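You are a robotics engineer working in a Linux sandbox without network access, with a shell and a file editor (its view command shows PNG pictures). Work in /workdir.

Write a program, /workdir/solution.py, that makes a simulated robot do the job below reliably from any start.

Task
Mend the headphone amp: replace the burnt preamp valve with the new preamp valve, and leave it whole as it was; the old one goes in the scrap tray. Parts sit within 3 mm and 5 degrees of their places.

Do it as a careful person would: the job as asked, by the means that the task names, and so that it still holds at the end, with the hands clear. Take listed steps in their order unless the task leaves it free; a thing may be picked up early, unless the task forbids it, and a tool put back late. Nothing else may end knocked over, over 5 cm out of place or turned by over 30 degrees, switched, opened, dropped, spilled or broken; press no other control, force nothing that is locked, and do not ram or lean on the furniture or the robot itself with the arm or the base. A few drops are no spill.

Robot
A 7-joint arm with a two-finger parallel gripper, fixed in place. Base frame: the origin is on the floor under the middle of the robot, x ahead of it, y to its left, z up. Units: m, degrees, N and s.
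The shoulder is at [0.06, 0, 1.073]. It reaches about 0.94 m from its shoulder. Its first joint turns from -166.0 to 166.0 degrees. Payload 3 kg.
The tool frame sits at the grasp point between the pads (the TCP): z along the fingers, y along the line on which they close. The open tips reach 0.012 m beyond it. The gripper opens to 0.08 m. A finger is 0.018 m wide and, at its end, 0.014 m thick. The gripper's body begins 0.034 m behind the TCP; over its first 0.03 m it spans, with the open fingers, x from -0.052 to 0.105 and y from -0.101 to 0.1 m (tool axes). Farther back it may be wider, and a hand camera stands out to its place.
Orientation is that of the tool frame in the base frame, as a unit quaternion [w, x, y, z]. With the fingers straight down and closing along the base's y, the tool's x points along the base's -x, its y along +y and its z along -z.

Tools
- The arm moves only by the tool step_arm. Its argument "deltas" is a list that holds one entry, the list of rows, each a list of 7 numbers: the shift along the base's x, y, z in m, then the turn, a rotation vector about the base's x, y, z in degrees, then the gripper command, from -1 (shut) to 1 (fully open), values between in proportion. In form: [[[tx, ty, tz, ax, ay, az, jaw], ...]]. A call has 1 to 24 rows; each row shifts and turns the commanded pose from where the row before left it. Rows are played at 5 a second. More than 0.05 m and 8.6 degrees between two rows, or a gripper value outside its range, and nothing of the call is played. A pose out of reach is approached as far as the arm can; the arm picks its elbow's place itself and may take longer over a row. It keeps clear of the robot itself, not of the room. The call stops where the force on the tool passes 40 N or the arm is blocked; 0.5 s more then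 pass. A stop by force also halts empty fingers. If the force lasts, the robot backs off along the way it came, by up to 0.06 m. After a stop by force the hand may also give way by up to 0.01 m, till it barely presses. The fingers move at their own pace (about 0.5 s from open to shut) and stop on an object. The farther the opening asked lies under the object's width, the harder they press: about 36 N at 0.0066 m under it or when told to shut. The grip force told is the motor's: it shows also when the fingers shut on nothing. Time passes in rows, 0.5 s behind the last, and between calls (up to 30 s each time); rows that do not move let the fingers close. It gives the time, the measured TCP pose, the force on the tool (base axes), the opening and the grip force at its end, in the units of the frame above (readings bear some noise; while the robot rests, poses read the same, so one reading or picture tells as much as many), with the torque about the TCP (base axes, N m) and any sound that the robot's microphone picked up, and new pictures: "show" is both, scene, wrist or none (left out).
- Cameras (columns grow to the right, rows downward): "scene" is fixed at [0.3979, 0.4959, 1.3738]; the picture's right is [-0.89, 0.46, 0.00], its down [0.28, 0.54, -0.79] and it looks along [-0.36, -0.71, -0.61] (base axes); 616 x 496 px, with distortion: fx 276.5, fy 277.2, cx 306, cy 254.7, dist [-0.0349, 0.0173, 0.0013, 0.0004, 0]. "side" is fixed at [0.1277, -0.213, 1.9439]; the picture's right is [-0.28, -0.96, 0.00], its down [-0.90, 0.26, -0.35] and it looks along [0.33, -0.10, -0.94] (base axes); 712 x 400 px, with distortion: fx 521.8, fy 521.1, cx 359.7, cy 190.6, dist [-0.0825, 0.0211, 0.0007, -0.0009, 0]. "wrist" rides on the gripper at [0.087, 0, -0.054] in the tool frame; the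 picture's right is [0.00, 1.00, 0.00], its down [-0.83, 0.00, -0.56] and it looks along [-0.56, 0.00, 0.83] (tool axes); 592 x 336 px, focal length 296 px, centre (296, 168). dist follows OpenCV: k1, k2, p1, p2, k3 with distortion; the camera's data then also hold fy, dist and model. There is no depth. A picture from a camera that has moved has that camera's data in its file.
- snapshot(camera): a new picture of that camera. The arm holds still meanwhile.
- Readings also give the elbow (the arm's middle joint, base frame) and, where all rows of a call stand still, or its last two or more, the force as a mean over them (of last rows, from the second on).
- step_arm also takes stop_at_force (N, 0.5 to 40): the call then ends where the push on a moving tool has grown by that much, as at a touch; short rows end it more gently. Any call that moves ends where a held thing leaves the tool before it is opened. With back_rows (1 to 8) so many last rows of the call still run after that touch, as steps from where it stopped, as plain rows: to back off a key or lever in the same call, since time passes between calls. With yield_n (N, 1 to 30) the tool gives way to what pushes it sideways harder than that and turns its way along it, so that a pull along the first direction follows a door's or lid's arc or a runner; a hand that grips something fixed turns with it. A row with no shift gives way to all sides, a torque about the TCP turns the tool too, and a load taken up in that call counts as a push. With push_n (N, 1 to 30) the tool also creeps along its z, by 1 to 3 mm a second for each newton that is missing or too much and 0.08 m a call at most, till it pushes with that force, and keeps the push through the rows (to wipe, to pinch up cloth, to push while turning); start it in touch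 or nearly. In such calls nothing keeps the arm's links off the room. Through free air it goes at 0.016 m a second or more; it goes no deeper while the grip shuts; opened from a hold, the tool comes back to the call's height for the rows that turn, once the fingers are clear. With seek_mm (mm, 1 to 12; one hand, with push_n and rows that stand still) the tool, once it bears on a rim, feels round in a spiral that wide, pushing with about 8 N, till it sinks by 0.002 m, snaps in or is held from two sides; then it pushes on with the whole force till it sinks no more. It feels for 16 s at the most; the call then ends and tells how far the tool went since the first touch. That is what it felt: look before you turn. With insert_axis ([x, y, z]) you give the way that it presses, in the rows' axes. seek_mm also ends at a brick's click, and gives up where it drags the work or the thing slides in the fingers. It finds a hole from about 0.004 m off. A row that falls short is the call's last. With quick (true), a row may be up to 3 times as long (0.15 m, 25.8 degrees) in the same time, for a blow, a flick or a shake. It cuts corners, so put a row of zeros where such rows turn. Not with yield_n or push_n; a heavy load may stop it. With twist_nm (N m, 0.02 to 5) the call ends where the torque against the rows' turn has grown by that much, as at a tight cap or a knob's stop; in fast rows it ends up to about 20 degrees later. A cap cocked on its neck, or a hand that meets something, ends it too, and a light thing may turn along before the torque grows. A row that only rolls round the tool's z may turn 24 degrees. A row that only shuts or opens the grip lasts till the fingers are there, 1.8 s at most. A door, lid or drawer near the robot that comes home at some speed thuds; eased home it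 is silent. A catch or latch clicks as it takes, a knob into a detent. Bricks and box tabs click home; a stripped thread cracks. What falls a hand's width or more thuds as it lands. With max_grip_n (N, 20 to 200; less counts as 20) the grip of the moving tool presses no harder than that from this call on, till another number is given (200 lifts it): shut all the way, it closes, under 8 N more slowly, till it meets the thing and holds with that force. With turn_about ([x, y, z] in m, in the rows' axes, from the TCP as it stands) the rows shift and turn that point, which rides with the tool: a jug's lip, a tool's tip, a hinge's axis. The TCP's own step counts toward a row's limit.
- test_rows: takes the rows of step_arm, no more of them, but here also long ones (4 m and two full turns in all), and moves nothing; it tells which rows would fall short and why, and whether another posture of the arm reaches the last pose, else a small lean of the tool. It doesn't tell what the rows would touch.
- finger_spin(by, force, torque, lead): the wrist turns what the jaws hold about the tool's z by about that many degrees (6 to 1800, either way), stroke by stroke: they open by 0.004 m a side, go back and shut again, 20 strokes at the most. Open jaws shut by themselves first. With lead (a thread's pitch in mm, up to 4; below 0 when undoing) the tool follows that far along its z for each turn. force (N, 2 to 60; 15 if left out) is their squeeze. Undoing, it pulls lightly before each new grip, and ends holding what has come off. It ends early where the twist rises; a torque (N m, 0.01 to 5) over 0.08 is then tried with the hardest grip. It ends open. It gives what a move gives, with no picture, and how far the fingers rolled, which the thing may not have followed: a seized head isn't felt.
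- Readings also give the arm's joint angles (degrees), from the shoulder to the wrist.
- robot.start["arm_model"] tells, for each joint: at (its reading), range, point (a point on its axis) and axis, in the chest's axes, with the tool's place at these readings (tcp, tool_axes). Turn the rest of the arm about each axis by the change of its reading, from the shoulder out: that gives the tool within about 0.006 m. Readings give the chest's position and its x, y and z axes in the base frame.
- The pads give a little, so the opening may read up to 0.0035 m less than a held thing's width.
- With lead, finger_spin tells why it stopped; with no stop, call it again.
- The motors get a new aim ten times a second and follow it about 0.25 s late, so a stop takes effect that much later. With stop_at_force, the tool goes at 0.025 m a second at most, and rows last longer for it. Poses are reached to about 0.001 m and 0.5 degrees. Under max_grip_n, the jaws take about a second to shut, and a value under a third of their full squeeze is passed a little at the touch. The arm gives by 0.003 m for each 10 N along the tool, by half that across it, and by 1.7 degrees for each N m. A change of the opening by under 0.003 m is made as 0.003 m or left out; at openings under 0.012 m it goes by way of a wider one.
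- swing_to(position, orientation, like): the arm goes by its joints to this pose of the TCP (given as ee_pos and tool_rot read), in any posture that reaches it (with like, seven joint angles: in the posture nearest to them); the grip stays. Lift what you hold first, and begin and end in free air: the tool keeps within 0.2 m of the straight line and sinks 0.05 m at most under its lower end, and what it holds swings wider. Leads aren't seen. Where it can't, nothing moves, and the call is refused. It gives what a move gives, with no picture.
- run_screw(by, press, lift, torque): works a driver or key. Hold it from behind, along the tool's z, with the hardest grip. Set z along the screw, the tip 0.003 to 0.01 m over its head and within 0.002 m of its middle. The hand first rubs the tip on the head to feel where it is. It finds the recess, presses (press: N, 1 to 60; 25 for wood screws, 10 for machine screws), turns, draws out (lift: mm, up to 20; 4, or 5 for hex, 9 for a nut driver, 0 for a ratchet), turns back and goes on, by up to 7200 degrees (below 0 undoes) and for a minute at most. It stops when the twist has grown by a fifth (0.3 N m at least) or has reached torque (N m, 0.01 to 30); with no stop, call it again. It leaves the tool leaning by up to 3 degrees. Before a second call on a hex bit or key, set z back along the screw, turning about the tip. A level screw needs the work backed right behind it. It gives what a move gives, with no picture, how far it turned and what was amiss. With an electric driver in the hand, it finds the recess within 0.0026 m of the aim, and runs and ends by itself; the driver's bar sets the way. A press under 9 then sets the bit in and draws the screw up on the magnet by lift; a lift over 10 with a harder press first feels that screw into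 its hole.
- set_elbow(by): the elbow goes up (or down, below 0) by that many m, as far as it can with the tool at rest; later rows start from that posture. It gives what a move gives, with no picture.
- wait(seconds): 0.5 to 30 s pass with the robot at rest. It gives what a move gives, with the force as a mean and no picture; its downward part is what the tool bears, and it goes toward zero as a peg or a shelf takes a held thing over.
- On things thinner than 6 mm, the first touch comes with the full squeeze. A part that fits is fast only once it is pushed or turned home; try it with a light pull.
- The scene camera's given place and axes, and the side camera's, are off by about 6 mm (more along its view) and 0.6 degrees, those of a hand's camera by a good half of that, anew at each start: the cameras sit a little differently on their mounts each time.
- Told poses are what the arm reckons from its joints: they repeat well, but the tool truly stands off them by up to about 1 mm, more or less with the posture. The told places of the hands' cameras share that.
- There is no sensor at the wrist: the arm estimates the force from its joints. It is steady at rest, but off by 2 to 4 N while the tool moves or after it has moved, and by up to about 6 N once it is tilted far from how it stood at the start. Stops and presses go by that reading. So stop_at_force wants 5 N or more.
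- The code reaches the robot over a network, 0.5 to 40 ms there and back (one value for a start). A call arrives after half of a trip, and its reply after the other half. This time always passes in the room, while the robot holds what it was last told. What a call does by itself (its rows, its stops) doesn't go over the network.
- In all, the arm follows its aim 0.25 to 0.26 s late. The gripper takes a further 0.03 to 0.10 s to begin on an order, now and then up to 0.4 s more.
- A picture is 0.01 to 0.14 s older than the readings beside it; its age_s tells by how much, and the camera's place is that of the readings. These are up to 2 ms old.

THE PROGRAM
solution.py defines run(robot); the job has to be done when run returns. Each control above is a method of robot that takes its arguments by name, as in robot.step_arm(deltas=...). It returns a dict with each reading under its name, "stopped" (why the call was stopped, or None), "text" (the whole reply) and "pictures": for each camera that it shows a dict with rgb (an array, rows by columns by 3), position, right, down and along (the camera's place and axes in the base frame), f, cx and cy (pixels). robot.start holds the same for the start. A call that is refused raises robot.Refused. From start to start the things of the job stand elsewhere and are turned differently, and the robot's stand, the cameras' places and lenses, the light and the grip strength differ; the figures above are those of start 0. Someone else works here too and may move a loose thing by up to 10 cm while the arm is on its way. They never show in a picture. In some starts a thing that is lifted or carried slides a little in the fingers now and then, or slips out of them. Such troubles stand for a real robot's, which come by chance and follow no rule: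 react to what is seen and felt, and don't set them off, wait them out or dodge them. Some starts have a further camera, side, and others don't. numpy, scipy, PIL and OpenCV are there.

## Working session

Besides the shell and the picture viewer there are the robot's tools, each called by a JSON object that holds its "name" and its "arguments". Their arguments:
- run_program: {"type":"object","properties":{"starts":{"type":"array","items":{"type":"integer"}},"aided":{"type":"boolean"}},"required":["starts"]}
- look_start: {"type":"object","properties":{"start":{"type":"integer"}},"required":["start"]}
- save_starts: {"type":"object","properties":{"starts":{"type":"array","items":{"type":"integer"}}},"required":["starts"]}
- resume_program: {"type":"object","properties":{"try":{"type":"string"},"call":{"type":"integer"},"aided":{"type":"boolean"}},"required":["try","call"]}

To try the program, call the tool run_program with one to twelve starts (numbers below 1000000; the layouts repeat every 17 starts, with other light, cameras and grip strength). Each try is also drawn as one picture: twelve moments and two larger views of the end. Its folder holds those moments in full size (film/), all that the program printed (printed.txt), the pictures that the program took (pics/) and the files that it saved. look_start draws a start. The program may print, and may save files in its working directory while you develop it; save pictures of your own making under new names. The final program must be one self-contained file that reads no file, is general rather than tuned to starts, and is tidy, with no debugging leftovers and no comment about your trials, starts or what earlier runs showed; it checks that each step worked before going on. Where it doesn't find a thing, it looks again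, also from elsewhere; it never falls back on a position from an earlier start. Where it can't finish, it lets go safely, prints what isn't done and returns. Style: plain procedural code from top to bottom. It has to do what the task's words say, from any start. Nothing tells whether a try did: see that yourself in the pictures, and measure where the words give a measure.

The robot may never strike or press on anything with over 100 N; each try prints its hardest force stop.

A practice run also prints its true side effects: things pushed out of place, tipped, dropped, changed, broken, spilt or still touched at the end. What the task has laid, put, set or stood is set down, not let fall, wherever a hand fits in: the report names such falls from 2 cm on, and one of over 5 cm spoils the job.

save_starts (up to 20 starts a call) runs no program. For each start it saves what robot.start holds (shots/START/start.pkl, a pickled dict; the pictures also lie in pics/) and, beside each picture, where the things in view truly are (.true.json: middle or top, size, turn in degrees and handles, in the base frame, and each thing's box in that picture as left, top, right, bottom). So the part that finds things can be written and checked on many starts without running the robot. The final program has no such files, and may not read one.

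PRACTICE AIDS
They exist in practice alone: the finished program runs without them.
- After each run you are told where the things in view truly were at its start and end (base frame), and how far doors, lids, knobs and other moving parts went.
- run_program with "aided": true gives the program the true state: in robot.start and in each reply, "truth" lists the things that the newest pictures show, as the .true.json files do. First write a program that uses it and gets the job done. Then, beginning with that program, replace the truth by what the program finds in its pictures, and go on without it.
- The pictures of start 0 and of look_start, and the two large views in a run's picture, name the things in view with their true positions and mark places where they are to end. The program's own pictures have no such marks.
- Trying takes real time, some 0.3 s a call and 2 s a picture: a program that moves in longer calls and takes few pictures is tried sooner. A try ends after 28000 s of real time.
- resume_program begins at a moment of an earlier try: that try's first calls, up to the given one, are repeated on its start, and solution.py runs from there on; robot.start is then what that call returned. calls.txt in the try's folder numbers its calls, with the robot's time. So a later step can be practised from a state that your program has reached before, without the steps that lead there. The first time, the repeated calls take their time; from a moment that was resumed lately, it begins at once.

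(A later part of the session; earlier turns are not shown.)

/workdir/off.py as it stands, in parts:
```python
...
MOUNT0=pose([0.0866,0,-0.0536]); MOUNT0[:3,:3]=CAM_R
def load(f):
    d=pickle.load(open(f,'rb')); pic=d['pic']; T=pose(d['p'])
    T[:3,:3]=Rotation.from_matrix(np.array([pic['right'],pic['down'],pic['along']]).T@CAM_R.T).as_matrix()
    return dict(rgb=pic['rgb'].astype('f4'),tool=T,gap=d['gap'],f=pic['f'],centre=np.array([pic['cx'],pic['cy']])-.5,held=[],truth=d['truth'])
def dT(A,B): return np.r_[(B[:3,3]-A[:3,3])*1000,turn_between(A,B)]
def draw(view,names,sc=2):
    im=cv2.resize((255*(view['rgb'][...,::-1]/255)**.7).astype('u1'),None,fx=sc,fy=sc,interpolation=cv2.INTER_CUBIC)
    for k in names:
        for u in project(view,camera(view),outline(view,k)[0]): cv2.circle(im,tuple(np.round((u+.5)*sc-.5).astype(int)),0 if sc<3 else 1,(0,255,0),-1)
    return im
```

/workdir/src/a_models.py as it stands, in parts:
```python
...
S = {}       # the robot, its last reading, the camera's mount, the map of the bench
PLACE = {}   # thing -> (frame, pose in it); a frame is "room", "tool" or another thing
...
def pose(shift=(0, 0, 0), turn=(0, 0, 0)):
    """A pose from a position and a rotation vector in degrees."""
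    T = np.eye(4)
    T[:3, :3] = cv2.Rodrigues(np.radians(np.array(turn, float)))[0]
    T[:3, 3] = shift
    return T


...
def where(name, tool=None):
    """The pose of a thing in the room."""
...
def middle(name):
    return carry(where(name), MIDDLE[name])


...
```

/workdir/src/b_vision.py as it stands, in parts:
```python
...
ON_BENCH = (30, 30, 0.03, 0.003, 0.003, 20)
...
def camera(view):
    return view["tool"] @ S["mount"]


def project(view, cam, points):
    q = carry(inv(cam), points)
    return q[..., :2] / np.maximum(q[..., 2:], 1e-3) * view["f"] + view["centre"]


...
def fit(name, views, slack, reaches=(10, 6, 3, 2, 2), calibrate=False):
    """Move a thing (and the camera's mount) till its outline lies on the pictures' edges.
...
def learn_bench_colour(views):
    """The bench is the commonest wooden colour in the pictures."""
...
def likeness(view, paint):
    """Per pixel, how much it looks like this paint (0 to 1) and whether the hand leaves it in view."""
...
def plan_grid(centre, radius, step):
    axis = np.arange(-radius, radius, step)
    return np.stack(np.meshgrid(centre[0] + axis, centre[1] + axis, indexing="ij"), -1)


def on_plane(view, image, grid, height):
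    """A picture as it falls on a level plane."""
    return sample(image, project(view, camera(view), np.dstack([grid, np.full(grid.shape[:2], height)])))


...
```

```bash
cd /workdir && cat src/b_vision.py && cat off.py && cat t2.py
```

```text
# ---------------------------------------------------------------- pictures and models

# How far a fit may move a thing along, and turn it about, the axes of its frame (mm, degrees).
ON_BENCH = (30, 30, 0.03, 0.003, 0.003, 20)
FREE = (15, 15, 5, 10, 10, 20)
IN_FINGERS = (3, 0.1, 3, 0.05, 4, 0.05)
MOUNT_SLACK = (2, 2, 3, 0.2, 0.2, 0.2)


def camera(view):
    return view["tool"] @ S["mount"]


def project(view, cam, points):
    q = carry(inv(cam), points)
    return q[..., :2] / np.maximum(q[..., 2:], 1e-3) * view["f"] + view["centre"]


def rays(view, pixels):
    along = np.c_[(pixels - view["centre"]) / view["f"], np.ones(len(pixels))]
    return unit(along) @ camera(view)[:3, :3].T


def sample(image, pixels):
    """Values of an image at an array of pixel positions; 0 outside of it."""
    grid = pixels.reshape(len(pixels), -1, 2).astype(np.float32)
    return cv2.remap(image, grid, None, cv2.INTER_LINEAR).reshape(pixels.shape[:-1] + image.shape[2:])


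def scene(view, names):
    """Models and poses of these things, and of the fingers, when the picture was taken."""
    fingers = [view["tool"] @ yawed(a) @ pose((0, view["gap"] / 2, 0)) for a in (0, 180)]
    return ([(MODEL[n], where(n, view["tool"])) for n in names]
            + [(MODEL["finger"], T) for T in fingers])


def cast(bodies, eye, directions):
    """Distance to, and paint of, what each ray meets first."""
    depth = np.full(len(directions), np.inf)
    paint = np.full(len(directions), "table", dtype="U8")
    for model, T in bodies:
        origin, d = carry(inv(T), eye), directions @ T[:3, :3]
        for s in model:
            m = s["centre"] - origin
            near = np.flatnonzero(m @ m - (d @ m) ** 2 < s["radius"] ** 2)
            if len(near):
                slope = d[near] @ s["planes"][:, :3].T + 1e-12
                t = -(s["planes"] @ [*origin, 1]) / slope
                enter = np.where(slope < 0, t, 0).max(1)
                hit = (enter < np.where(slope > 0, t, np.inf).min(1)) & (enter < depth[near])
                depth[near[hit]], paint[near[hit]] = enter[hit], s["paint"]
    return depth, paint


def outline(view, name):
    """Points on the visible borders between the paints of a thing and of what sits on it.

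    Gives the points in the room, the borders' normals in the picture and the paints either side.
    """
    cam = camera(view)
    eye = cam[:3, 3]
    points, tangents = [], []
    for model, T in scene(view, riding_on(name))[:-2]:
        for s in model:
            facing = np.einsum("ekj,ej->ek", s["sides"], carry(inv(T), eye) - s["ends"][:, 0]) > 0
            sharp = (s["sides"][:, 0] * s["sides"][:, 1]).sum(1) < 0.5
            ends = carry(T, s["ends"][(facing[:, 0] != facing[:, 1]) | (facing.all(1) & sharp)])
            length = np.linalg.norm(np.diff(project(view, cam, ends), axis=1)[:, 0], axis=1).clip(0, 900)
            marks = np.arange(1, length.sum(), 1 if s["radius"] < 0.008 else 2.5)
            i = np.searchsorted(length.cumsum(), marks)
            back = (length.cumsum()[i] - marks) / length[i]
            points.append(ends[i, 1] - back[:, None] * (ends[i, 1] - ends[i, 0]))
            tangents.append(unit(ends[i, 1] - ends[i, 0]))
    points, tangents = np.vstack(points), np.vstack(tangents)
    pixels = project(view, cam, points)
    inside = ((pixels > 4) & (pixels < np.array(view["rgb"].shape[1::-1]) - 5)).all(1)
    points, tangents, pixels = points[inside], tangents[inside], pixels[inside]
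    normals = unit(project(view, cam, points + 1e-4 * tangents) - pixels)[:, ::-1] * [1, -1]
    depth, paint = cast(scene(view, PLACE), eye,
                        rays(view, np.vstack([pixels - normals, pixels + normals, pixels])))
    depth, paint = depth.reshape(3, -1), paint.reshape(3, -1)
    seen = ((depth[2] > np.linalg.norm(points - eye, axis=1) - 0.0015)
            & (paint != "finger").all(0) & (paint[0] != paint[1]))
    return points[seen], normals[seen], paint[:2, seen]


def find_edges(view, pixels, normals, paints, reach):
    """For each outline point, the offset along its normal to the matching edge, and its weight."""
    offsets = np.arange(-reach - 1.5, reach + 1.6, 0.5)
    across = offsets[:, None, None] * normals[:, None, None]
    along = np.array([[-1], [0], [1]]) * (normals[:, ::-1] * [1, -1])[:, None, None]
    profile = sample(view["rgb"], pixels[:, None, None] + across + along).mean(2)
    change = (profile[:, 4:] - profile[:, :-4]) / (profile.mean(1, keepdims=True) + 8)
    offsets = offsets[3:-3]
    before, after = [np.array([LOG_RGB.get(p, np.full(3, np.nan)) for p in side]) for side in paints]
    known = np.linalg.norm(after - before, axis=1) > 0.7
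    strength = np.linalg.norm(change, axis=2)
    strength[known] = np.einsum("nsc,nc->ns", change[known], unit((after - before)[known]))
    left, centre, right = strength[:, :-2], strength[:, 1:-1], strength[:, 2:]
    peaks = ((centre >= left) & (centre > right)) * np.sqrt(centre.clip(0, 0.8))
    rows = np.arange(len(pixels))
    expected = np.zeros(len(pixels))
    if reach > 4:  # the shift of the whole outline on which most points agree
        shifts = np.array([s for s in itertools.product(range(-reach, reach + 1), repeat=2)
                           if np.hypot(*s) <= reach])
        votes = cv2.GaussianBlur(peaks, (9, 1), 2)[rows, np.rint(2 * (shifts @ normals.T + reach)).astype(int)]
        expected = normals @ shifts[votes.sum(1).argmax()]
    best = (peaks * np.exp(-0.7 * ((offsets - expected[:, None]) / min(reach, 4)) ** 2)).argmax(1)
    a, b, c = left[rows, best], centre[rows, best], right[rows, best]
    between = 0.25 * np.clip((a - c) / np.minimum(a - 2 * b + c, -1e-6), -1, 1)
    return offsets[best] + between, (peaks[rows, best] > 0) * np.clip((b - 0.05) / 0.2, 0, 1)


def fit(name, views, slack, reaches=(10, 6, 3, 2, 2), calibrate=False):
    """Move a thing (and the camera's mount) till its outline lies on the pictures' edges.

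    Returns the share of the outline that is borne out.
    """
    frame, start = PLACE[name]
    pivot, mount = pose(carry(start, MIDDLE[name])), S["mount"]
    slack = np.array(slack + (MOUNT_SLACK if calibrate else ()))

    def placed(x):
        return pivot @ pose(x[:3] / 1000, x[3:6]) @ inv(pivot) @ start

    def mounted(x):
        return mount @ pose(x[6:9] / 1000, x[9:]) if calibrate else mount

    def misses(x):
        return np.concatenate([
            ((project(view, view["tool"] @ mounted(x), carry(where(frame, view["tool"]) @ placed(x), own))
              - target) * normals).sum(1) for view, own, target, normals, _ in matches])

    x = np.zeros(len(slack))
    for reach in reaches:
        matches = []
        for view in views:
            points, normals, paints = outline(view, name)
            if len(points) > 10:
                pixels = project(view, camera(view), points)
                offsets, weights = find_edges(view, pixels, normals, paints, reach)
                matches.append((view, carry(inv(where(name, view["tool"])), points),
                                pixels + offsets[:, None] * normals, normals, weights))
        if not matches:
            return 0.0
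        weights = np.concatenate([m[-1] for m in matches])
        for scale in (reach, reach / 2, reach / 3):
            miss = misses(x)
            J = np.column_stack([(misses(x + 0.01 * e) - miss) / 0.01 for e in np.eye(len(x))])
            weighted = J.T * (weights / (1 + (miss / scale) ** 2))
            x = x - np.linalg.solve(weighted @ J + np.diag(slack ** -2.0), weighted @ miss + x / slack ** 2)
        PLACE[name], S["mount"] = (frame, placed(x)), mounted(x)
    return float(np.mean(weights * (np.abs(misses(x)) < 1.2)))


# ---------------------------------------------------------------- searching by colour

def tones(view):
    return np.log(cv2.GaussianBlur(view["rgb"], (0, 0), 0.8) + 8) @ TO_TONES.T


def learn_bench_colour(views):
    """The bench is the commonest wooden colour in the pictures."""
    pixels = np.vstack([tones(view)[::4, ::4].reshape(-1, 3) for view in views])
    colour = np.array([4.6, 0.33, 0.46])
    for _ in range(12):
        weights = np.exp(-0.5 * (((pixels - colour) / (0.35, 0.05, 0.08)) ** 2).sum(1))
        colour = weights @ pixels / weights.sum()
    S["bench colour"] = colour


def likeness(view, paint):
    """Per pixel, how much it looks like this paint (0 to 1) and whether the hand leaves it in view."""
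    if "open" not in view:
        height, width = view["rgb"].shape[:2]
        grid = np.stack(np.meshgrid(np.arange(1.5, width, 4), np.arange(1.5, height, 4)), -1)
        depth, _ = cast(scene(view, view["held"]), camera(view)[:3, 3], rays(view, grid.reshape(-1, 2)))
        free = cv2.erode(np.isinf(depth).reshape(grid.shape[:2]).astype(np.float32), np.ones((3, 3)))
        view["open"] = cv2.resize(free, (width, height))
        view["tones"] = tones(view) - S["bench colour"]
    mean, spread = COLOUR[paint]
    like = np.exp(-0.35 * (((view["tones"] - mean) / spread) ** 2).sum(2))
    return np.dstack([like * view["open"], view["open"]]).astype(np.float32)


def colour_match(name, views):
    """How well a thing's paints agree with the pictures where it is thought to be (0 to 1)."""
    found = {}
    for view in views:
        pixels = project(view, camera(view), carry(where(name, view["tool"]), POINTS[name]))
        low, high = np.clip([pixels.min(0), pixels.max(0)], 1, np.array(view["rgb"].shape[1::-1]) - 2)
        pixels = np.linspace(low, high, 50)
        pixels = np.stack(np.meshgrid(*pixels.T), -1).reshape(-1, 2)
        eye, directions = camera(view)[:3, 3], rays(view, pixels)
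        depth, paints = cast(scene(view, PLACE), eye, directions)
        own = cast(scene(view, [name])[:1], eye, directions)[0]
        for paint in set(paints[np.isfinite(own) & (own <= depth)]) & set(COLOUR):
            mean, spread = COLOUR[paint]
            seen = sample(tones(view), pixels[(paints == paint) & (own <= depth) & np.isfinite(own)])
            found.setdefault(paint, []).extend(
                np.exp(-0.35 * (((seen - S["bench colour"] - mean) / spread) ** 2).sum(1)))
    shares = [np.mean(like) + 0.02 for like in found.values() if len(like) > 20]
    return float(np.exp(np.mean(np.log(shares)))) if shares else 0.0


def plan_grid(centre, radius, step):
    axis = np.arange(-radius, radius, step)
    return np.stack(np.meshgrid(centre[0] + axis, centre[1] + axis, indexing="ij"), -1)


def on_plane(view, image, grid, height):
    """A picture as it falls on a level plane."""
    return sample(image, project(view, camera(view), np.dstack([grid, np.full(grid.shape[:2], height)])))


def stencil(name, stance):
    """For each paint, some points where it shows from above; also the bench around the thing."""
    bodies = [(MODEL[n], stance @ inv(where(name)) @ where(n)) for n in riding_on(name)]
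    corners = carry(stance, POINTS[name])
    spots = np.linspace(corners.min(0) - 0.012, corners.max(0) + 0.012, 70)
    spots = np.stack(np.meshgrid(spots[:, 0], spots[:, 1], [TABLE]), -1).reshape(-1, 3)
    eye = corners.mean(0) + 5 * UP
    directions = unit(spots - eye)
    depth, paints = cast(bodies, eye, directions)
    bare = np.isinf(depth).reshape(70, 70).astype(np.uint8)
    paints[(bare > cv2.erode(bare, np.ones((5, 5)))).ravel()] = "border"
    spots[np.isfinite(depth)] = (eye + directions * depth[:, None])[np.isfinite(depth)]
    pick = np.random.default_rng(0).permutation
    return {paint: pick(spots[paints == paint])[:24] for paint in sorted(set(paints) & set(COLOUR))
            if (paints == paint).sum() > 15}


def search(name, views, stances, centre, radius, count=4):
    """The poses near the centre at which the thing's colours match best, in any of its stances."""
    step = 0.004 if np.ptp(POINTS[name], axis=0).max() > 0.1 else 0.0025
    pad = int(np.ptp(POINTS[name], axis=0).max() / step) + 8
    grid = plan_grid(centre, radius + pad * step, step)
    size = len(grid) - 2 * pad
    pictures, layers = {}, {}

    def layer(paint, height):
        if paint not in pictures:
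            pictures[paint] = [likeness(view, paint) for view in views]
        if (paint, height) not in layers:
            total = sum(on_plane(v, p, grid, height) for v, p in zip(views, pictures[paint]))
            layers[paint, height] = (total[..., 0] + 0.02) / (total[..., 1] + 0.3)
        return layers[paint, height]

    best, chosen = np.full((size, size), -np.inf), np.zeros((size, size), int)
    turned = []
    for stance in stances:
        spots = stencil(name, stance)
        for yaw in range(0, 360, 10):
            score = 0
            for paint, points in spots.items():
                cells = np.rint(carry(yawed(yaw), points)[:, :2] / step).astype(int) + pad
                score += np.log(sum(layer(paint, round(z / 0.008) * 0.008)[i:i + size, j:j + size]
                                    for (i, j), z in zip(cells, points[:, 2])) / len(points)) / len(spots)
            chosen[score > best] = len(turned)
            best = np.maximum(best, score)
            turned.append(yawed(yaw) @ stance)
    grid = grid[pad:-pad, pad:-pad]
    found = []
    for _ in range(count):
        cell = np.unravel_index(best.argmax(), best.shape)
        found.append(pose((*grid[cell], 0)) @ turned[chosen[cell]])
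        best[np.linalg.norm(grid - grid[cell], axis=2) < 4 * step] = -np.inf
    return found
import pickle,json,glob,time,sys,os
exec(open('src/a_models.py').read()); exec(open('src/b_vision.py').read())
np.set_printoptions(precision=2, suppress=True, linewidth=170)
CAM_R=Rotation.from_matrix(np.array([[0,1,0],[-0.827,0,-0.5622],[-0.5622,0,0.827]]).T).as_matrix()
MOUNT0=pose([0.0866,0,-0.0536]); MOUNT0[:3,:3]=CAM_R
def load(f):
    d=pickle.load(open(f,'rb')); pic=d['pic']; T=pose(d['p'])
    T[:3,:3]=Rotation.from_matrix(np.array([pic['right'],pic['down'],pic['along']]).T@CAM_R.T).as_matrix()
    return dict(rgb=pic['rgb'].astype('f4'),tool=T,gap=d['gap'],f=pic['f'],centre=np.array([pic['cx'],pic['cy']])-.5,held=[],truth=d['truth'])
def dT(A,B): return np.r_[(B[:3,3]-A[:3,3])*1000,turn_between(A,B)]
def draw(view,names,sc=2):
    im=cv2.resize((255*(view['rgb'][...,::-1]/255)**.7).astype('u1'),None,fx=sc,fy=sc,interpolation=cv2.INTER_CUBIC)
    for k in names:
        for u in project(view,camera(view),outline(view,k)[0]): cv2.circle(im,tuple(np.round((u+.5)*sc-.5).astype(int)),0 if sc<3 else 1,(0,255,0),-1)
    return im
exec(open('off.py').read())
_,cam,GG=pickle.load(open('tmp/d3.pkl','rb'))
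STAND=pose((0,0,TABLE)); LIE=pose((-0.03,0,TABLE+0.015),(0,90,0))
for s in (0,1,2,4,5,6,7,8):
    ref={}
    for run,names,th in GG:
        if run==s: ref.update(th)
    R=f'runs/006_start{s}/'; V=[load(R+f'sv{i}.pkl') for i in range(4)]; S['mount']=MOUNT0; S['tool']=np.eye(4); PLACE.clear(); learn_bench_colour(V); print('==',s,S['bench colour'])
    for name,st in (('amp',STAND),('tray',STAND),('board',STAND),('new',LIE)):
        PLACE[name]=('room',st)
        if name=='amp':
            for k in ('guard','shield'): PLACE[k]=('amp',pose((0,0,SEAT[k])))
        t=time.time(); C=search(name,V,[st],(0.5,0),0.8); t=time.time()-t; out=[]
        for T in C:
            PLACE[name]=('room',T); e0=np.linalg.norm(middle(name)-carry(ref[name],MIDDLE[name]))*1000
            sup=fit(name,V,FREE if name=='new' else ON_BENCH,(5,3,2)); cm=colour_match(name,V); e=np.linalg.norm(middle(name)-carry(ref[name],MIDDLE[name]))*1000
            out.append((sup*cm,where(name),f'{e0:.0f}>{e:.0f} {sup:.2f} {cm:.2f}'))
        PLACE[name]=('room',max(out,key=lambda x:x[0])[1]); print(name,f'{t:.1f}s',[o[2] for o in out])
        if name=='amp':
            A=[load(R+f'a{i}.pkl') for i in range(4)]; sup=fit('amp',A,ON_BENCH,(14,8,5,3,2,2),True); print('   cal',round(sup,2),round(colour_match('amp',A),2),dT(np.eye(4),inv(MOUNT0)@S['mount']),cam[s],dT(ref['amp'],where('amp'))[[0,1,5]])
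    N=[load(R+f'n{i}.pkl') for i in range(4)]
    for name in ('board','tray','new'):
        sup=fit(name,N,FREE if name=='new' else ON_BENCH); print('   ',name,round(sup,2),round(colour_match(name,N),2),(middle(name)-carry(ref[name],MIDDLE[name]))*1000,round(np.degrees(np.arccos(min(1,where(name)[:3,2]@ref[name][:3,2]))),1),end='')
    print()
```

```bash
cd /workdir && cat lib1.py && cat solution.py | tail -60 && cat mont.py
```

```text
import numpy as np, cv2, pickle, json
from scipy.spatial.transform import Rotation as Rot
np.set_printoptions(precision=4, suppress=True, linewidth=160)
CAM_T=np.array([0.0866,0,-0.0536]); CAM_ALONG=np.array([-0.5622,0,0.827])
S={}
def quat2R(q): return Rot.from_quat([q[1],q[2],q[3],q[0]]).as_matrix()
def unit(v): v=np.array(v,float); return v/np.linalg.norm(v)
def Rz(d): return Rot.from_euler('z',d,degrees=True).as_matrix()
def rv(axis,d): return Rot.from_rotvec(unit(axis)*np.radians(d)).as_matrix()
def down(yaw): return Rz(yaw)@np.diag([-1.,1,-1])
def init(robot):
    S['robot']=robot; note(robot.start); S['jaw']=float(np.clip(robot.start['finger_gap']/0.04-1,-1,1)); S['cp']=S['p'].copy(); S['cR']=S['R'].copy()
    S['arm']={k:np.array(v) for k,v in robot.start['arm_model'].items()}; S['chest']=np.array(robot.start['chest position'])
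def note(r):
    S['r']=r; S['p']=np.array(r['ee_pos']); S['R']=quat2R(r['tool_rot']); S['q']=np.array(r['joint angles']); return r
def fk(q):
    a=S['arm']; R=np.eye(3); t=S['chest'].copy(); ax=[]; pt=[]
    for i in range(7):
        ax.append(R@a['axis'][i]); pt.append(R@a['point'][i]+t)
        Ri=cv2.Rodrigues(unit(a['axis'][i])*np.radians(q[i]-a['at'][i]))[0]
        t=t+R@(a['point'][i]-Ri@a['point'][i]); R=R@Ri
    return R@a['tcp']+t, R@a['tool_axes'].T, np.array(ax), np.array(pt)
def ik(p,R,q):
    q=np.array(q,float)
    for it in range(60):
        p0,R0,ax,pt=fk(q); e=np.r_[p-p0,0.3*Rot.from_matrix(R@R0.T).as_rotvec()]
        J=np.vstack([np.cross(ax,p0-pt).T,0.3*ax.T]); Ji=J.T@np.linalg.inv(J@J.T+1e-4*np.eye(6))
        pull=np.zeros(7); pull[2]=-0.3*np.radians(q[2])*(it<30)
        dq=Ji@e+(np.eye(7)-Ji@J)@pull; q+=np.degrees(dq*min(1,0.4/np.abs(dq).max()))
        if np.abs(dq).max()<1e-3: break
    return q,np.linalg.norm(e)
def posture(p,R):
    rg=S['arm']['range']; az=np.degrees(np.arctan2(p[1],p[0]-0.06)); q=np.array([az,20,0,115,0,45,0.])
    R0=fk(q)[1]; w=Rot.from_matrix(R0.T@R).as_quat(); q[6]=np.degrees(2*np.arctan2(w[2],w[3]))
    q,e=ik(p,R,q); q[6]=(q[6]-rg[6].mean()+180)%360-180+rg[6].mean()
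    return q,(min((q-rg[:,0]).min(),(rg[:,1]-q).min()) if e<2e-3 else -99)
def play(rows,**kw):
    for i in range(0,len(rows),24):
        part=np.array(rows[i:i+24]); r=note(S['robot'].step_arm(deltas=[part.tolist()],**kw))
        for row in part: S['cp']=S['cp']+row[:3]; S['cR']=Rot.from_rotvec(row[3:6],degrees=True).as_matrix()@S['cR']
        if r['stopped'] or np.linalg.norm(S['cp']-S['p'])>0.004 or 'push_n' in kw:
            print('  resync',r['stopped'],S['cp']-S['p']); S['cp']=S['p'].copy(); S['cR']=S['R'].copy(); break
    return r
def move(p,R=None,jaw=None,step=0.04,turn=7.0,**kw):
    p=np.array(p,float)
    if R is None: R=S['cR']
    if jaw is not None: S['jaw']=jaw
    w=Rot.from_matrix(R@S['cR'].T).as_rotvec(degrees=True); d=p-S['cp']
    if np.linalg.norm(w)>25:
        q1,m=posture(p,R); q0=posture(S['cp'],S['cR'])[0]
        if m<5: print('  poor margin',m,q1)
        Rs=[S['cR']]+[fk(q0+(q1-q0)*t)[1] for t in np.linspace(0,1,7)[1:-1]]+[R]
    else: Rs=[S['cR'],R]
    rows=[]
    for a,b in zip(Rs,Rs[1:]):
        w=Rot.from_matrix(b@a.T).as_rotvec(degrees=True); dd=d/(len(Rs)-1)
        n=int(max(1,np.ceil(np.linalg.norm(dd)/step),np.ceil(np.linalg.norm(w)/turn)))
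        rows+=[[*dd/n,*w/n,S['jaw']]]*n
    return play(rows,**kw)
def grip(gap,n=3,**kw):
    S['jaw']=float(np.clip(gap/0.04-1,-1,1))
    return play([[0,0,0,0,0,0,S['jaw']]]*n,**kw)
def show(tag):
    r=S['r']; print(tag,'t',r['t'],'p',r['ee_pos'],'err',np.round((S['p']-S['cp'])*1000,1),'F',r['force'],'T',r['ft_torque'],'gap',r['finger_gap'],'gf',r['gripper_force'],'J',np.round(S['q']).astype(int),r.get('sound',''))
def snap(name,cam='wrist'):
    r=S['robot'].snapshot(camera=cam)
    pic=r['pictures'][cam]
    cv2.imwrite(name+'.png',pic['rgb'][...,::-1])
    pickle.dump(dict(pic=pic,truth=r.get('truth'),p=S['p'],R=S['R'],cp=S['cp'],cR=S['cR'],q=S['q'],gap=S['r']['finger_gap']),open(name+'.pkl','wb'))
    return r
def look_pose(target,dist,az,el):
    a=np.array([np.cos(np.radians(az))*np.cos(np.radians(el)),np.sin(np.radians(az))*np.cos(np.radians(el)),-np.sin(np.radians(el))])
    R0=down(az); R=rv(R0[:,1],el-55.8)@R0
    return np.array(target)-dist*a-R@CAM_T,R
def thing(truth,name): return [t for t in truth if t['name']==name]
def views(tag,c,lst):
    for i,(az,el,d) in enumerate(lst):
        p,R=look_pose(c,d,az,el); move(p,R); grip(S['jaw']*.04+.04,1); snap(f'{tag}{i}')
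def play(rows,**kw):
    for i in range(0,len(rows),24):
        part=np.array(rows[i:i+24]); r=note(S['robot'].step_arm(deltas=[part.tolist()],**kw))
        for row in part: S['cp']=S['cp']+row[:3]; S['cR']=Rot.from_rotvec(row[3:6],degrees=True).as_matrix()@S['cR']
        if r['stopped'] or np.linalg.norm(S['cp']-S['p'])>0.004 or 'push_n' in kw:
            print('  resync',r['stopped'],S['cp']-S['p']); S['cp']=S['p'].copy(); S['cR']=S['R'].copy(); break
    return r
def move(p,R=None,jaw=None,step=0.04,turn=7.0,**kw):
    p=np.array(p,float)
    if R is None: R=S['cR']
    if jaw is not None: S['jaw']=jaw
    w=Rot.from_matrix(R@S['cR'].T).as_rotvec(degrees=True); d=p-S['cp']
    if np.linalg.norm(w)>25:
        q1,m=posture(p,R); q0=posture(S['cp'],S['cR'])[0]
        if m<5: print('  poor margin',m,q1)
        Rs=[S['cR']]+[fk(q0+(q1-q0)*t)[1] for t in np.linspace(0,1,7)[1:-1]]+[R]
    else: Rs=[S['cR'],R]
    rows=[]
    for a,b in zip(Rs,Rs[1:]):
        w=Rot.from_matrix(b@a.T).as_rotvec(degrees=True); dd=d/(len(Rs)-1)
        n=int(max(1,np.ceil(np.linalg.norm(dd)/step),np.ceil(np.linalg.norm(w)/turn)))
        rows+=[[*dd/n,*w/n,S['jaw']]]*n
    return play(rows,**kw)
def grip(gap,n=3,**kw):
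    S['jaw']=float(np.clip(gap/0.04-1,-1,1))
    return play([[0,0,0,0,0,0,S['jaw']]]*n,**kw)
def show(tag):
    r=S['r']; print(tag,'t',r['t'],'p',r['ee_pos'],'err',np.round((S['p']-S['cp'])*1000,1),'F',r['force'],'T',r['ft_torque'],'gap',r['finger_gap'],'gf',r['gripper_force'],'J',np.round(S['q']).astype(int),r.get('sound',''))
def snap(name,cam='wrist'):
    r=S['robot'].snapshot(camera=cam)
    pic=r['pictures'][cam]
    cv2.imwrite(name+'.png',pic['rgb'][...,::-1])
    pickle.dump(dict(pic=pic,truth=r.get('truth'),p=S['p'],R=S['R'],cp=S['cp'],cR=S['cR'],q=S['q'],gap=S['r']['finger_gap']),open(name+'.pkl','wb'))
    return r
def look_pose(target,dist,az,el):
    a=np.array([np.cos(np.radians(az))*np.cos(np.radians(el)),np.sin(np.radians(az))*np.cos(np.radians(el)),-np.sin(np.radians(el))])
    R0=down(az); R=rv(R0[:,1],el-55.8)@R0
    return np.array(target)-dist*a-R@CAM_T,R
def thing(truth,name): return [t for t in truth if t['name']==name]
def views(tag,c,lst):
    for i,(az,el,d) in enumerate(lst):
        p,R=look_pose(c,d,az,el); move(p,R); grip(S['jaw']*.04+.04,1); snap(f'{tag}{i}')
def run(robot):
    init(robot)
    T=robot.start['truth']; json.dump(T,open('truth.json','w'))
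    amp=thing(T,'valve guard')[0]; c=np.array(amp['centre']); yaw=amp['yaw']
    nv=np.array(thing(T,'new preamp valve')[0]['centre'])
    azs=[-54,-18,18,54]
    if S['p'][1]>0: azs=azs[::-1]
    for i,az in enumerate(azs):
        p,R=look_pose(Rz(az)@[0.58,0,0.74]+[0.06,0,0],0.52,az,75); move(p,R,jaw=1); snap(f'sv{i}')
    az=np.degrees(np.arctan2(c[1],c[0]-.06))
    for i,(h,el,d) in enumerate([(az-85,56,.27),(az,56,.27),(az+85,56,.27),(az+170,50,.27)]):
        p,R=look_pose(c-[0,0,.02],d,h,el); move(p,R); show('a'); snap(f'a{i}')
    move(S['cp']+[0,0,.04])
    az=np.degrees(np.arctan2(nv[1],nv[0]-.06))
    for i,(h,el,d) in enumerate([(az+150,60,.26),(az+70,60,.26),(az-10,65,.26),(az-85,60,.26)]):
        p,R=look_pose(nv,d,h,el)
        if i==0: move(p+[0,0,.1],R)
        move(p,R); snap(f'n{i}')
import sys, cv2, numpy as np
out=sys.argv[1]; cols=int(sys.argv[2]); sc=float(sys.argv[3]); ims=[]
for f in sys.argv[4:]:
    im=cv2.imread(f); im=cv2.resize(im,None,fx=sc,fy=sc,interpolation=cv2.INTER_CUBIC if sc>1 else cv2.INTER_AREA)
    cv2.putText(im,'/'.join(f.split('/')[-2:])[-34:],(5,16),0,.5,(0,255,255),1); ims.append(im)
h=max(i.shape[0] for i in ims); w=max(i.shape[1] for i in ims)
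ims=[np.pad(i,((0,h-i.shape[0]),(0,w-i.shape[1]),(0,0))) for i in ims]
while len(ims)%cols: ims.append(np.zeros_like(ims[0]))
cv2.imwrite(out,np.vstack([np.hstack(ims[i:i+cols]) for i in range(0,len(ims),cols)]))
```

```bash
cd /workdir && python mont.py tmp/m.png 4 0.7 runs/006_start{0,4,7,8}/sv{0,1,2,3}.png
```

```text
(no output)
```

View /workdir/tmp/m.png

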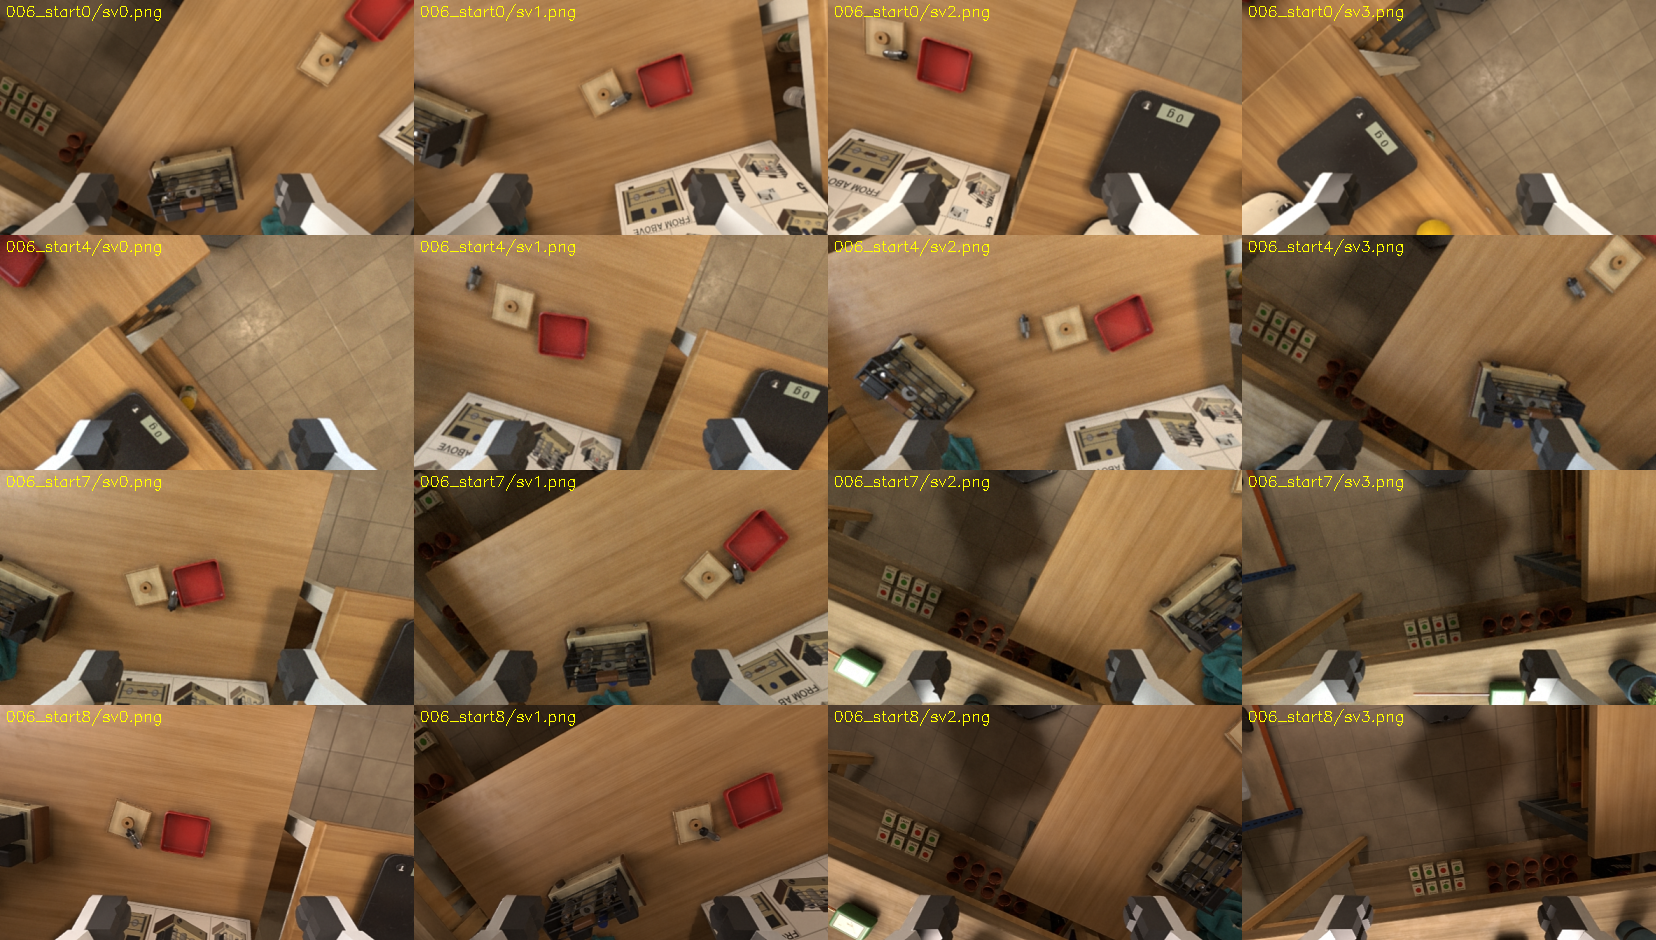

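```bash
cd /workdir && cat > t3.py <<'EOF'
exec(open('off.py').read())
_,cam,GG=pickle.load(open('tmp/d3.pkl','rb'))
rows=[]
for s in (0,4,7,8):
    R=f'runs/006_start{s}/'; V=[load(R+f'sv{i}.pkl') for i in range(4)]; S['mount']=MOUNT0; S['tool']=np.eye(4); PLACE.clear(); learn_bench_colour(V)
    grid=plan_grid((0.5,0),0.7,0.004); row=[]
    for paint,z in (('table',.74),('glass',.755),('ply',.746),('black',.755)):
        t=sum(on_plane(v,likeness(v,paint),grid,z) for v in V); l=t[...,0]/(t[...,1]+.1)
        row.append((l[::-1,::-1]*255).astype('u1'))
    rows.append(np.hstack(row))
cv2.imwrite('tmp/m.png',np.vstack(rows))
EOF
OMP_NUM_THREADS=1 python t3.py
```

```text
(no output)
```

View /workdir/tmp/m.png

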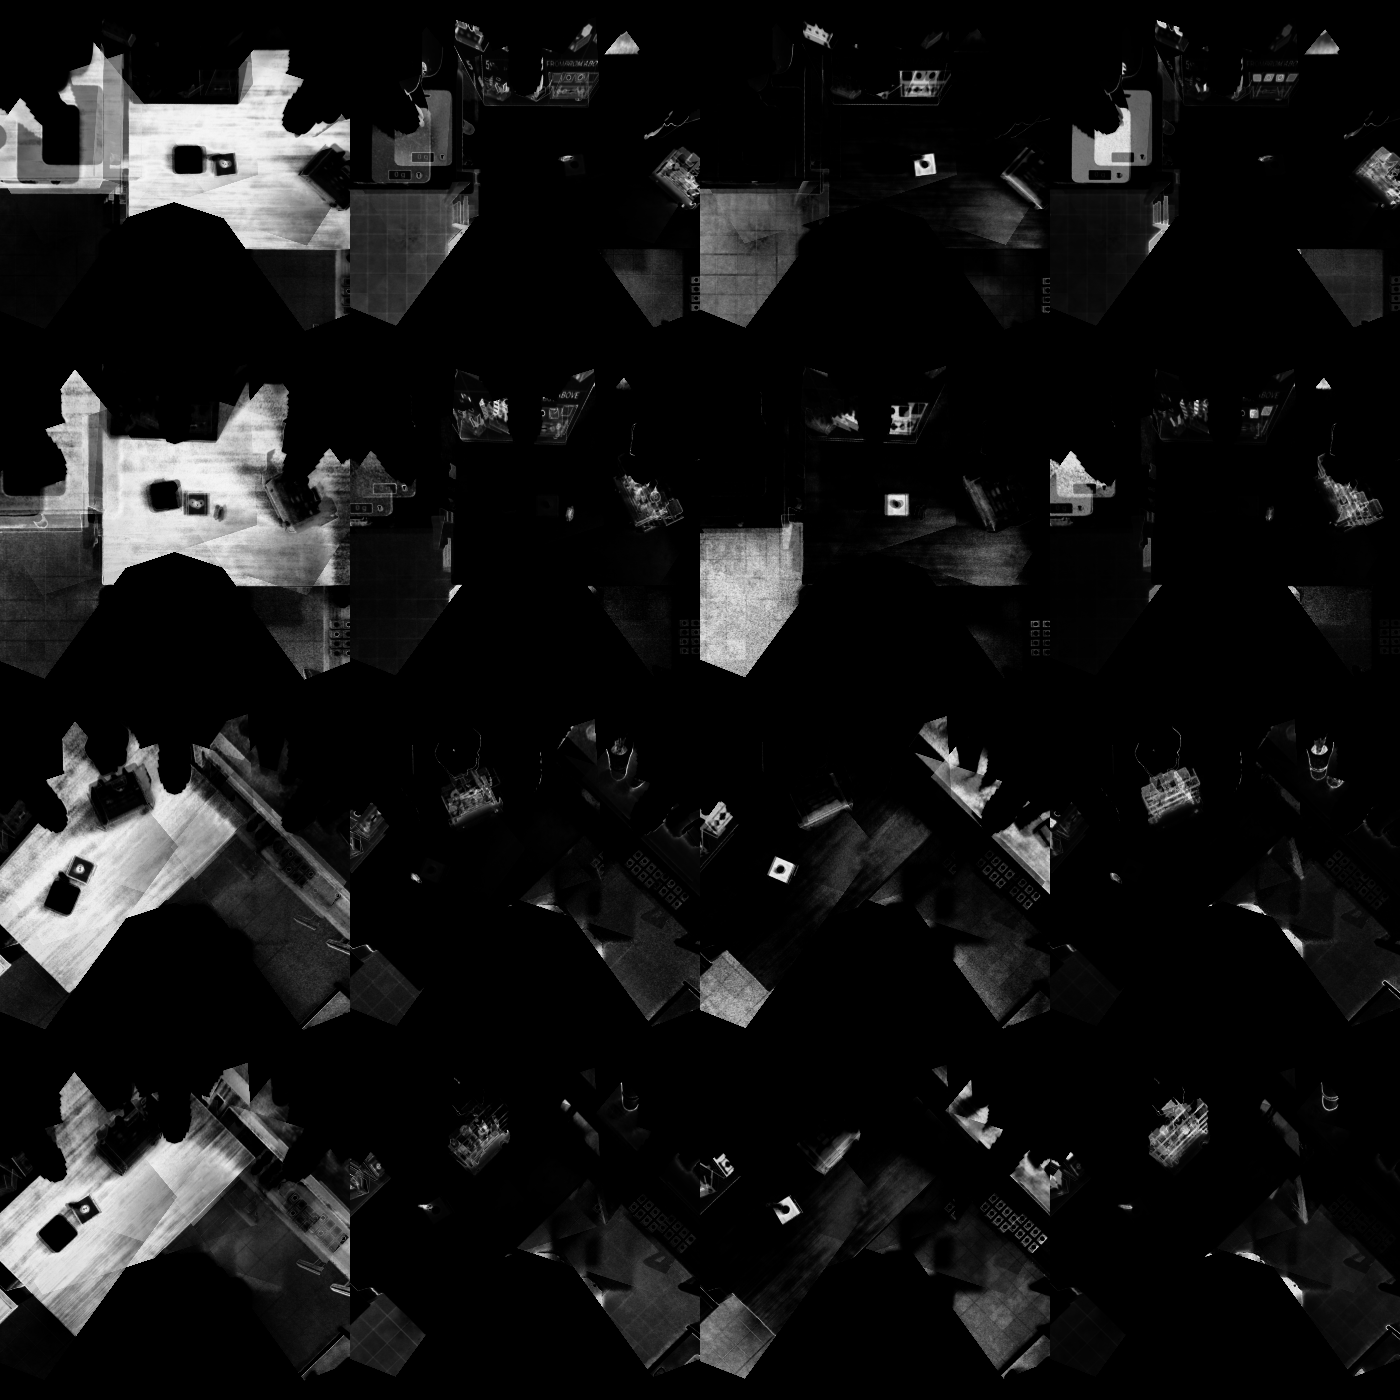

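```bash
cd /workdir && cat > t3.py <<'EOF'
exec(open('off.py').read())
_,cam,GG=pickle.load(open('tmp/d3.pkl','rb'))
ims=[]
for s in (0,4,7):
    ref={}
    for run,names,th in GG:
        if run==s: ref.update(th)
    R=f'runs/006_start{s}/'; N=[load(R+f'n{i}.pkl') for i in range(4)]; S['tool']=np.eye(4); PLACE.clear()
    S['mount']=MOUNT0@pose(cam[s][:3]/1000,cam[s][3:])
    for k in ('tray','board','new'): PLACE[k]=('room',ref[k])
    print(s,[round(fit('tray',[v],(1e-3,)*6,(2,)),2) for v in N],fit('tray',N,ON_BENCH),dT(ref['tray'],where('tray')))
    for v in N[:3]:
        im=draw(v,['tray'],3); c=(project(v,camera(v),middle('tray'))*3).astype(int); c=np.clip(c,[260,220],[592*3-260,336*3-220])
        ims.append(im[c[1]-220:c[1]+220,c[0]-260:c[0]+260])
cv2.imwrite('tmp/m.png',np.vstack([np.hstack(ims[i:i+3]) for i in (0,3)]))
EOF
OMP_NUM_THREADS=1 python t3.py; cat shots/0/pics/*side.true.json | python -c "
import json,sys
d=json.load(sys.stdin)
for t in (d if isinstance(d,list) else d['things']): print({k:v for k,v in t.items() if k!='box'})"
```

```text
0 [0.52, 0.57, 0.77, 0.75] 0.6601806879043579 [ 0.15 -0.24  0.   -0.    0.   -0.25]
4 [0.64, 0.8, 0.61, 0.0] 0.6427314281463623 [-0.22 -0.02  0.   -0.    0.   -0.2 ]
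7 [0.58, 0.62, 0.58, 0.49] 0.5493407845497131 [-0.01  0.02 -0.02 -0.   -0.   -0.23]
{'name': 'headphone amp', 'centre': [0.478, -0.61, 0.786], 'size': [0.216, 0.143, 0.092], 'yaw': -132.0, 'tilt': 0, 'foot_top_z': [0.74, 0.832]}
{'name': 'valve shield', 'centre': [0.463, -0.596, 0.823], 'size': [0.031, 0.031, 0.066], 'yaw': -132.0, 'tilt': 0, 'foot_top_z': [0.79, 0.856]}
{'name': 'valve guard', 'centre': [0.463, -0.596, 0.845], 'size': [0.175, 0.056, 0.111], 'yaw': -132.0, 'tilt': 0, 'foot_top_z': [0.79, 0.901]}
{'name': 'power valve', 'centre': [0.497, -0.558, 0.829], 'size': [0.027, 0.026, 0.076], 'yaw': -132.0, 'tilt': 0, 'foot_top_z': [0.791, 0.867]}
{'name': 'power valve', 'centre': [0.428, -0.635, 0.829], 'size': [0.027, 0.026, 0.076], 'yaw': -132.0, 'tilt': 0, 'foot_top_z': [0.791, 0.867]}
{'name': 'new preamp valve', 'centre': [0.569, -0.161, 0.758], 'size': [0.022, 0.021, 0.06], 'yaw': 12.0, 'tilt': 97, 'foot_top_z': [0.742, 0.774]}
{'name': 'scrap tray inside', 'top': [0.559, -0.051, 0.744], 'size': [0.102, 0.092], 'yaw': -89.0}
```

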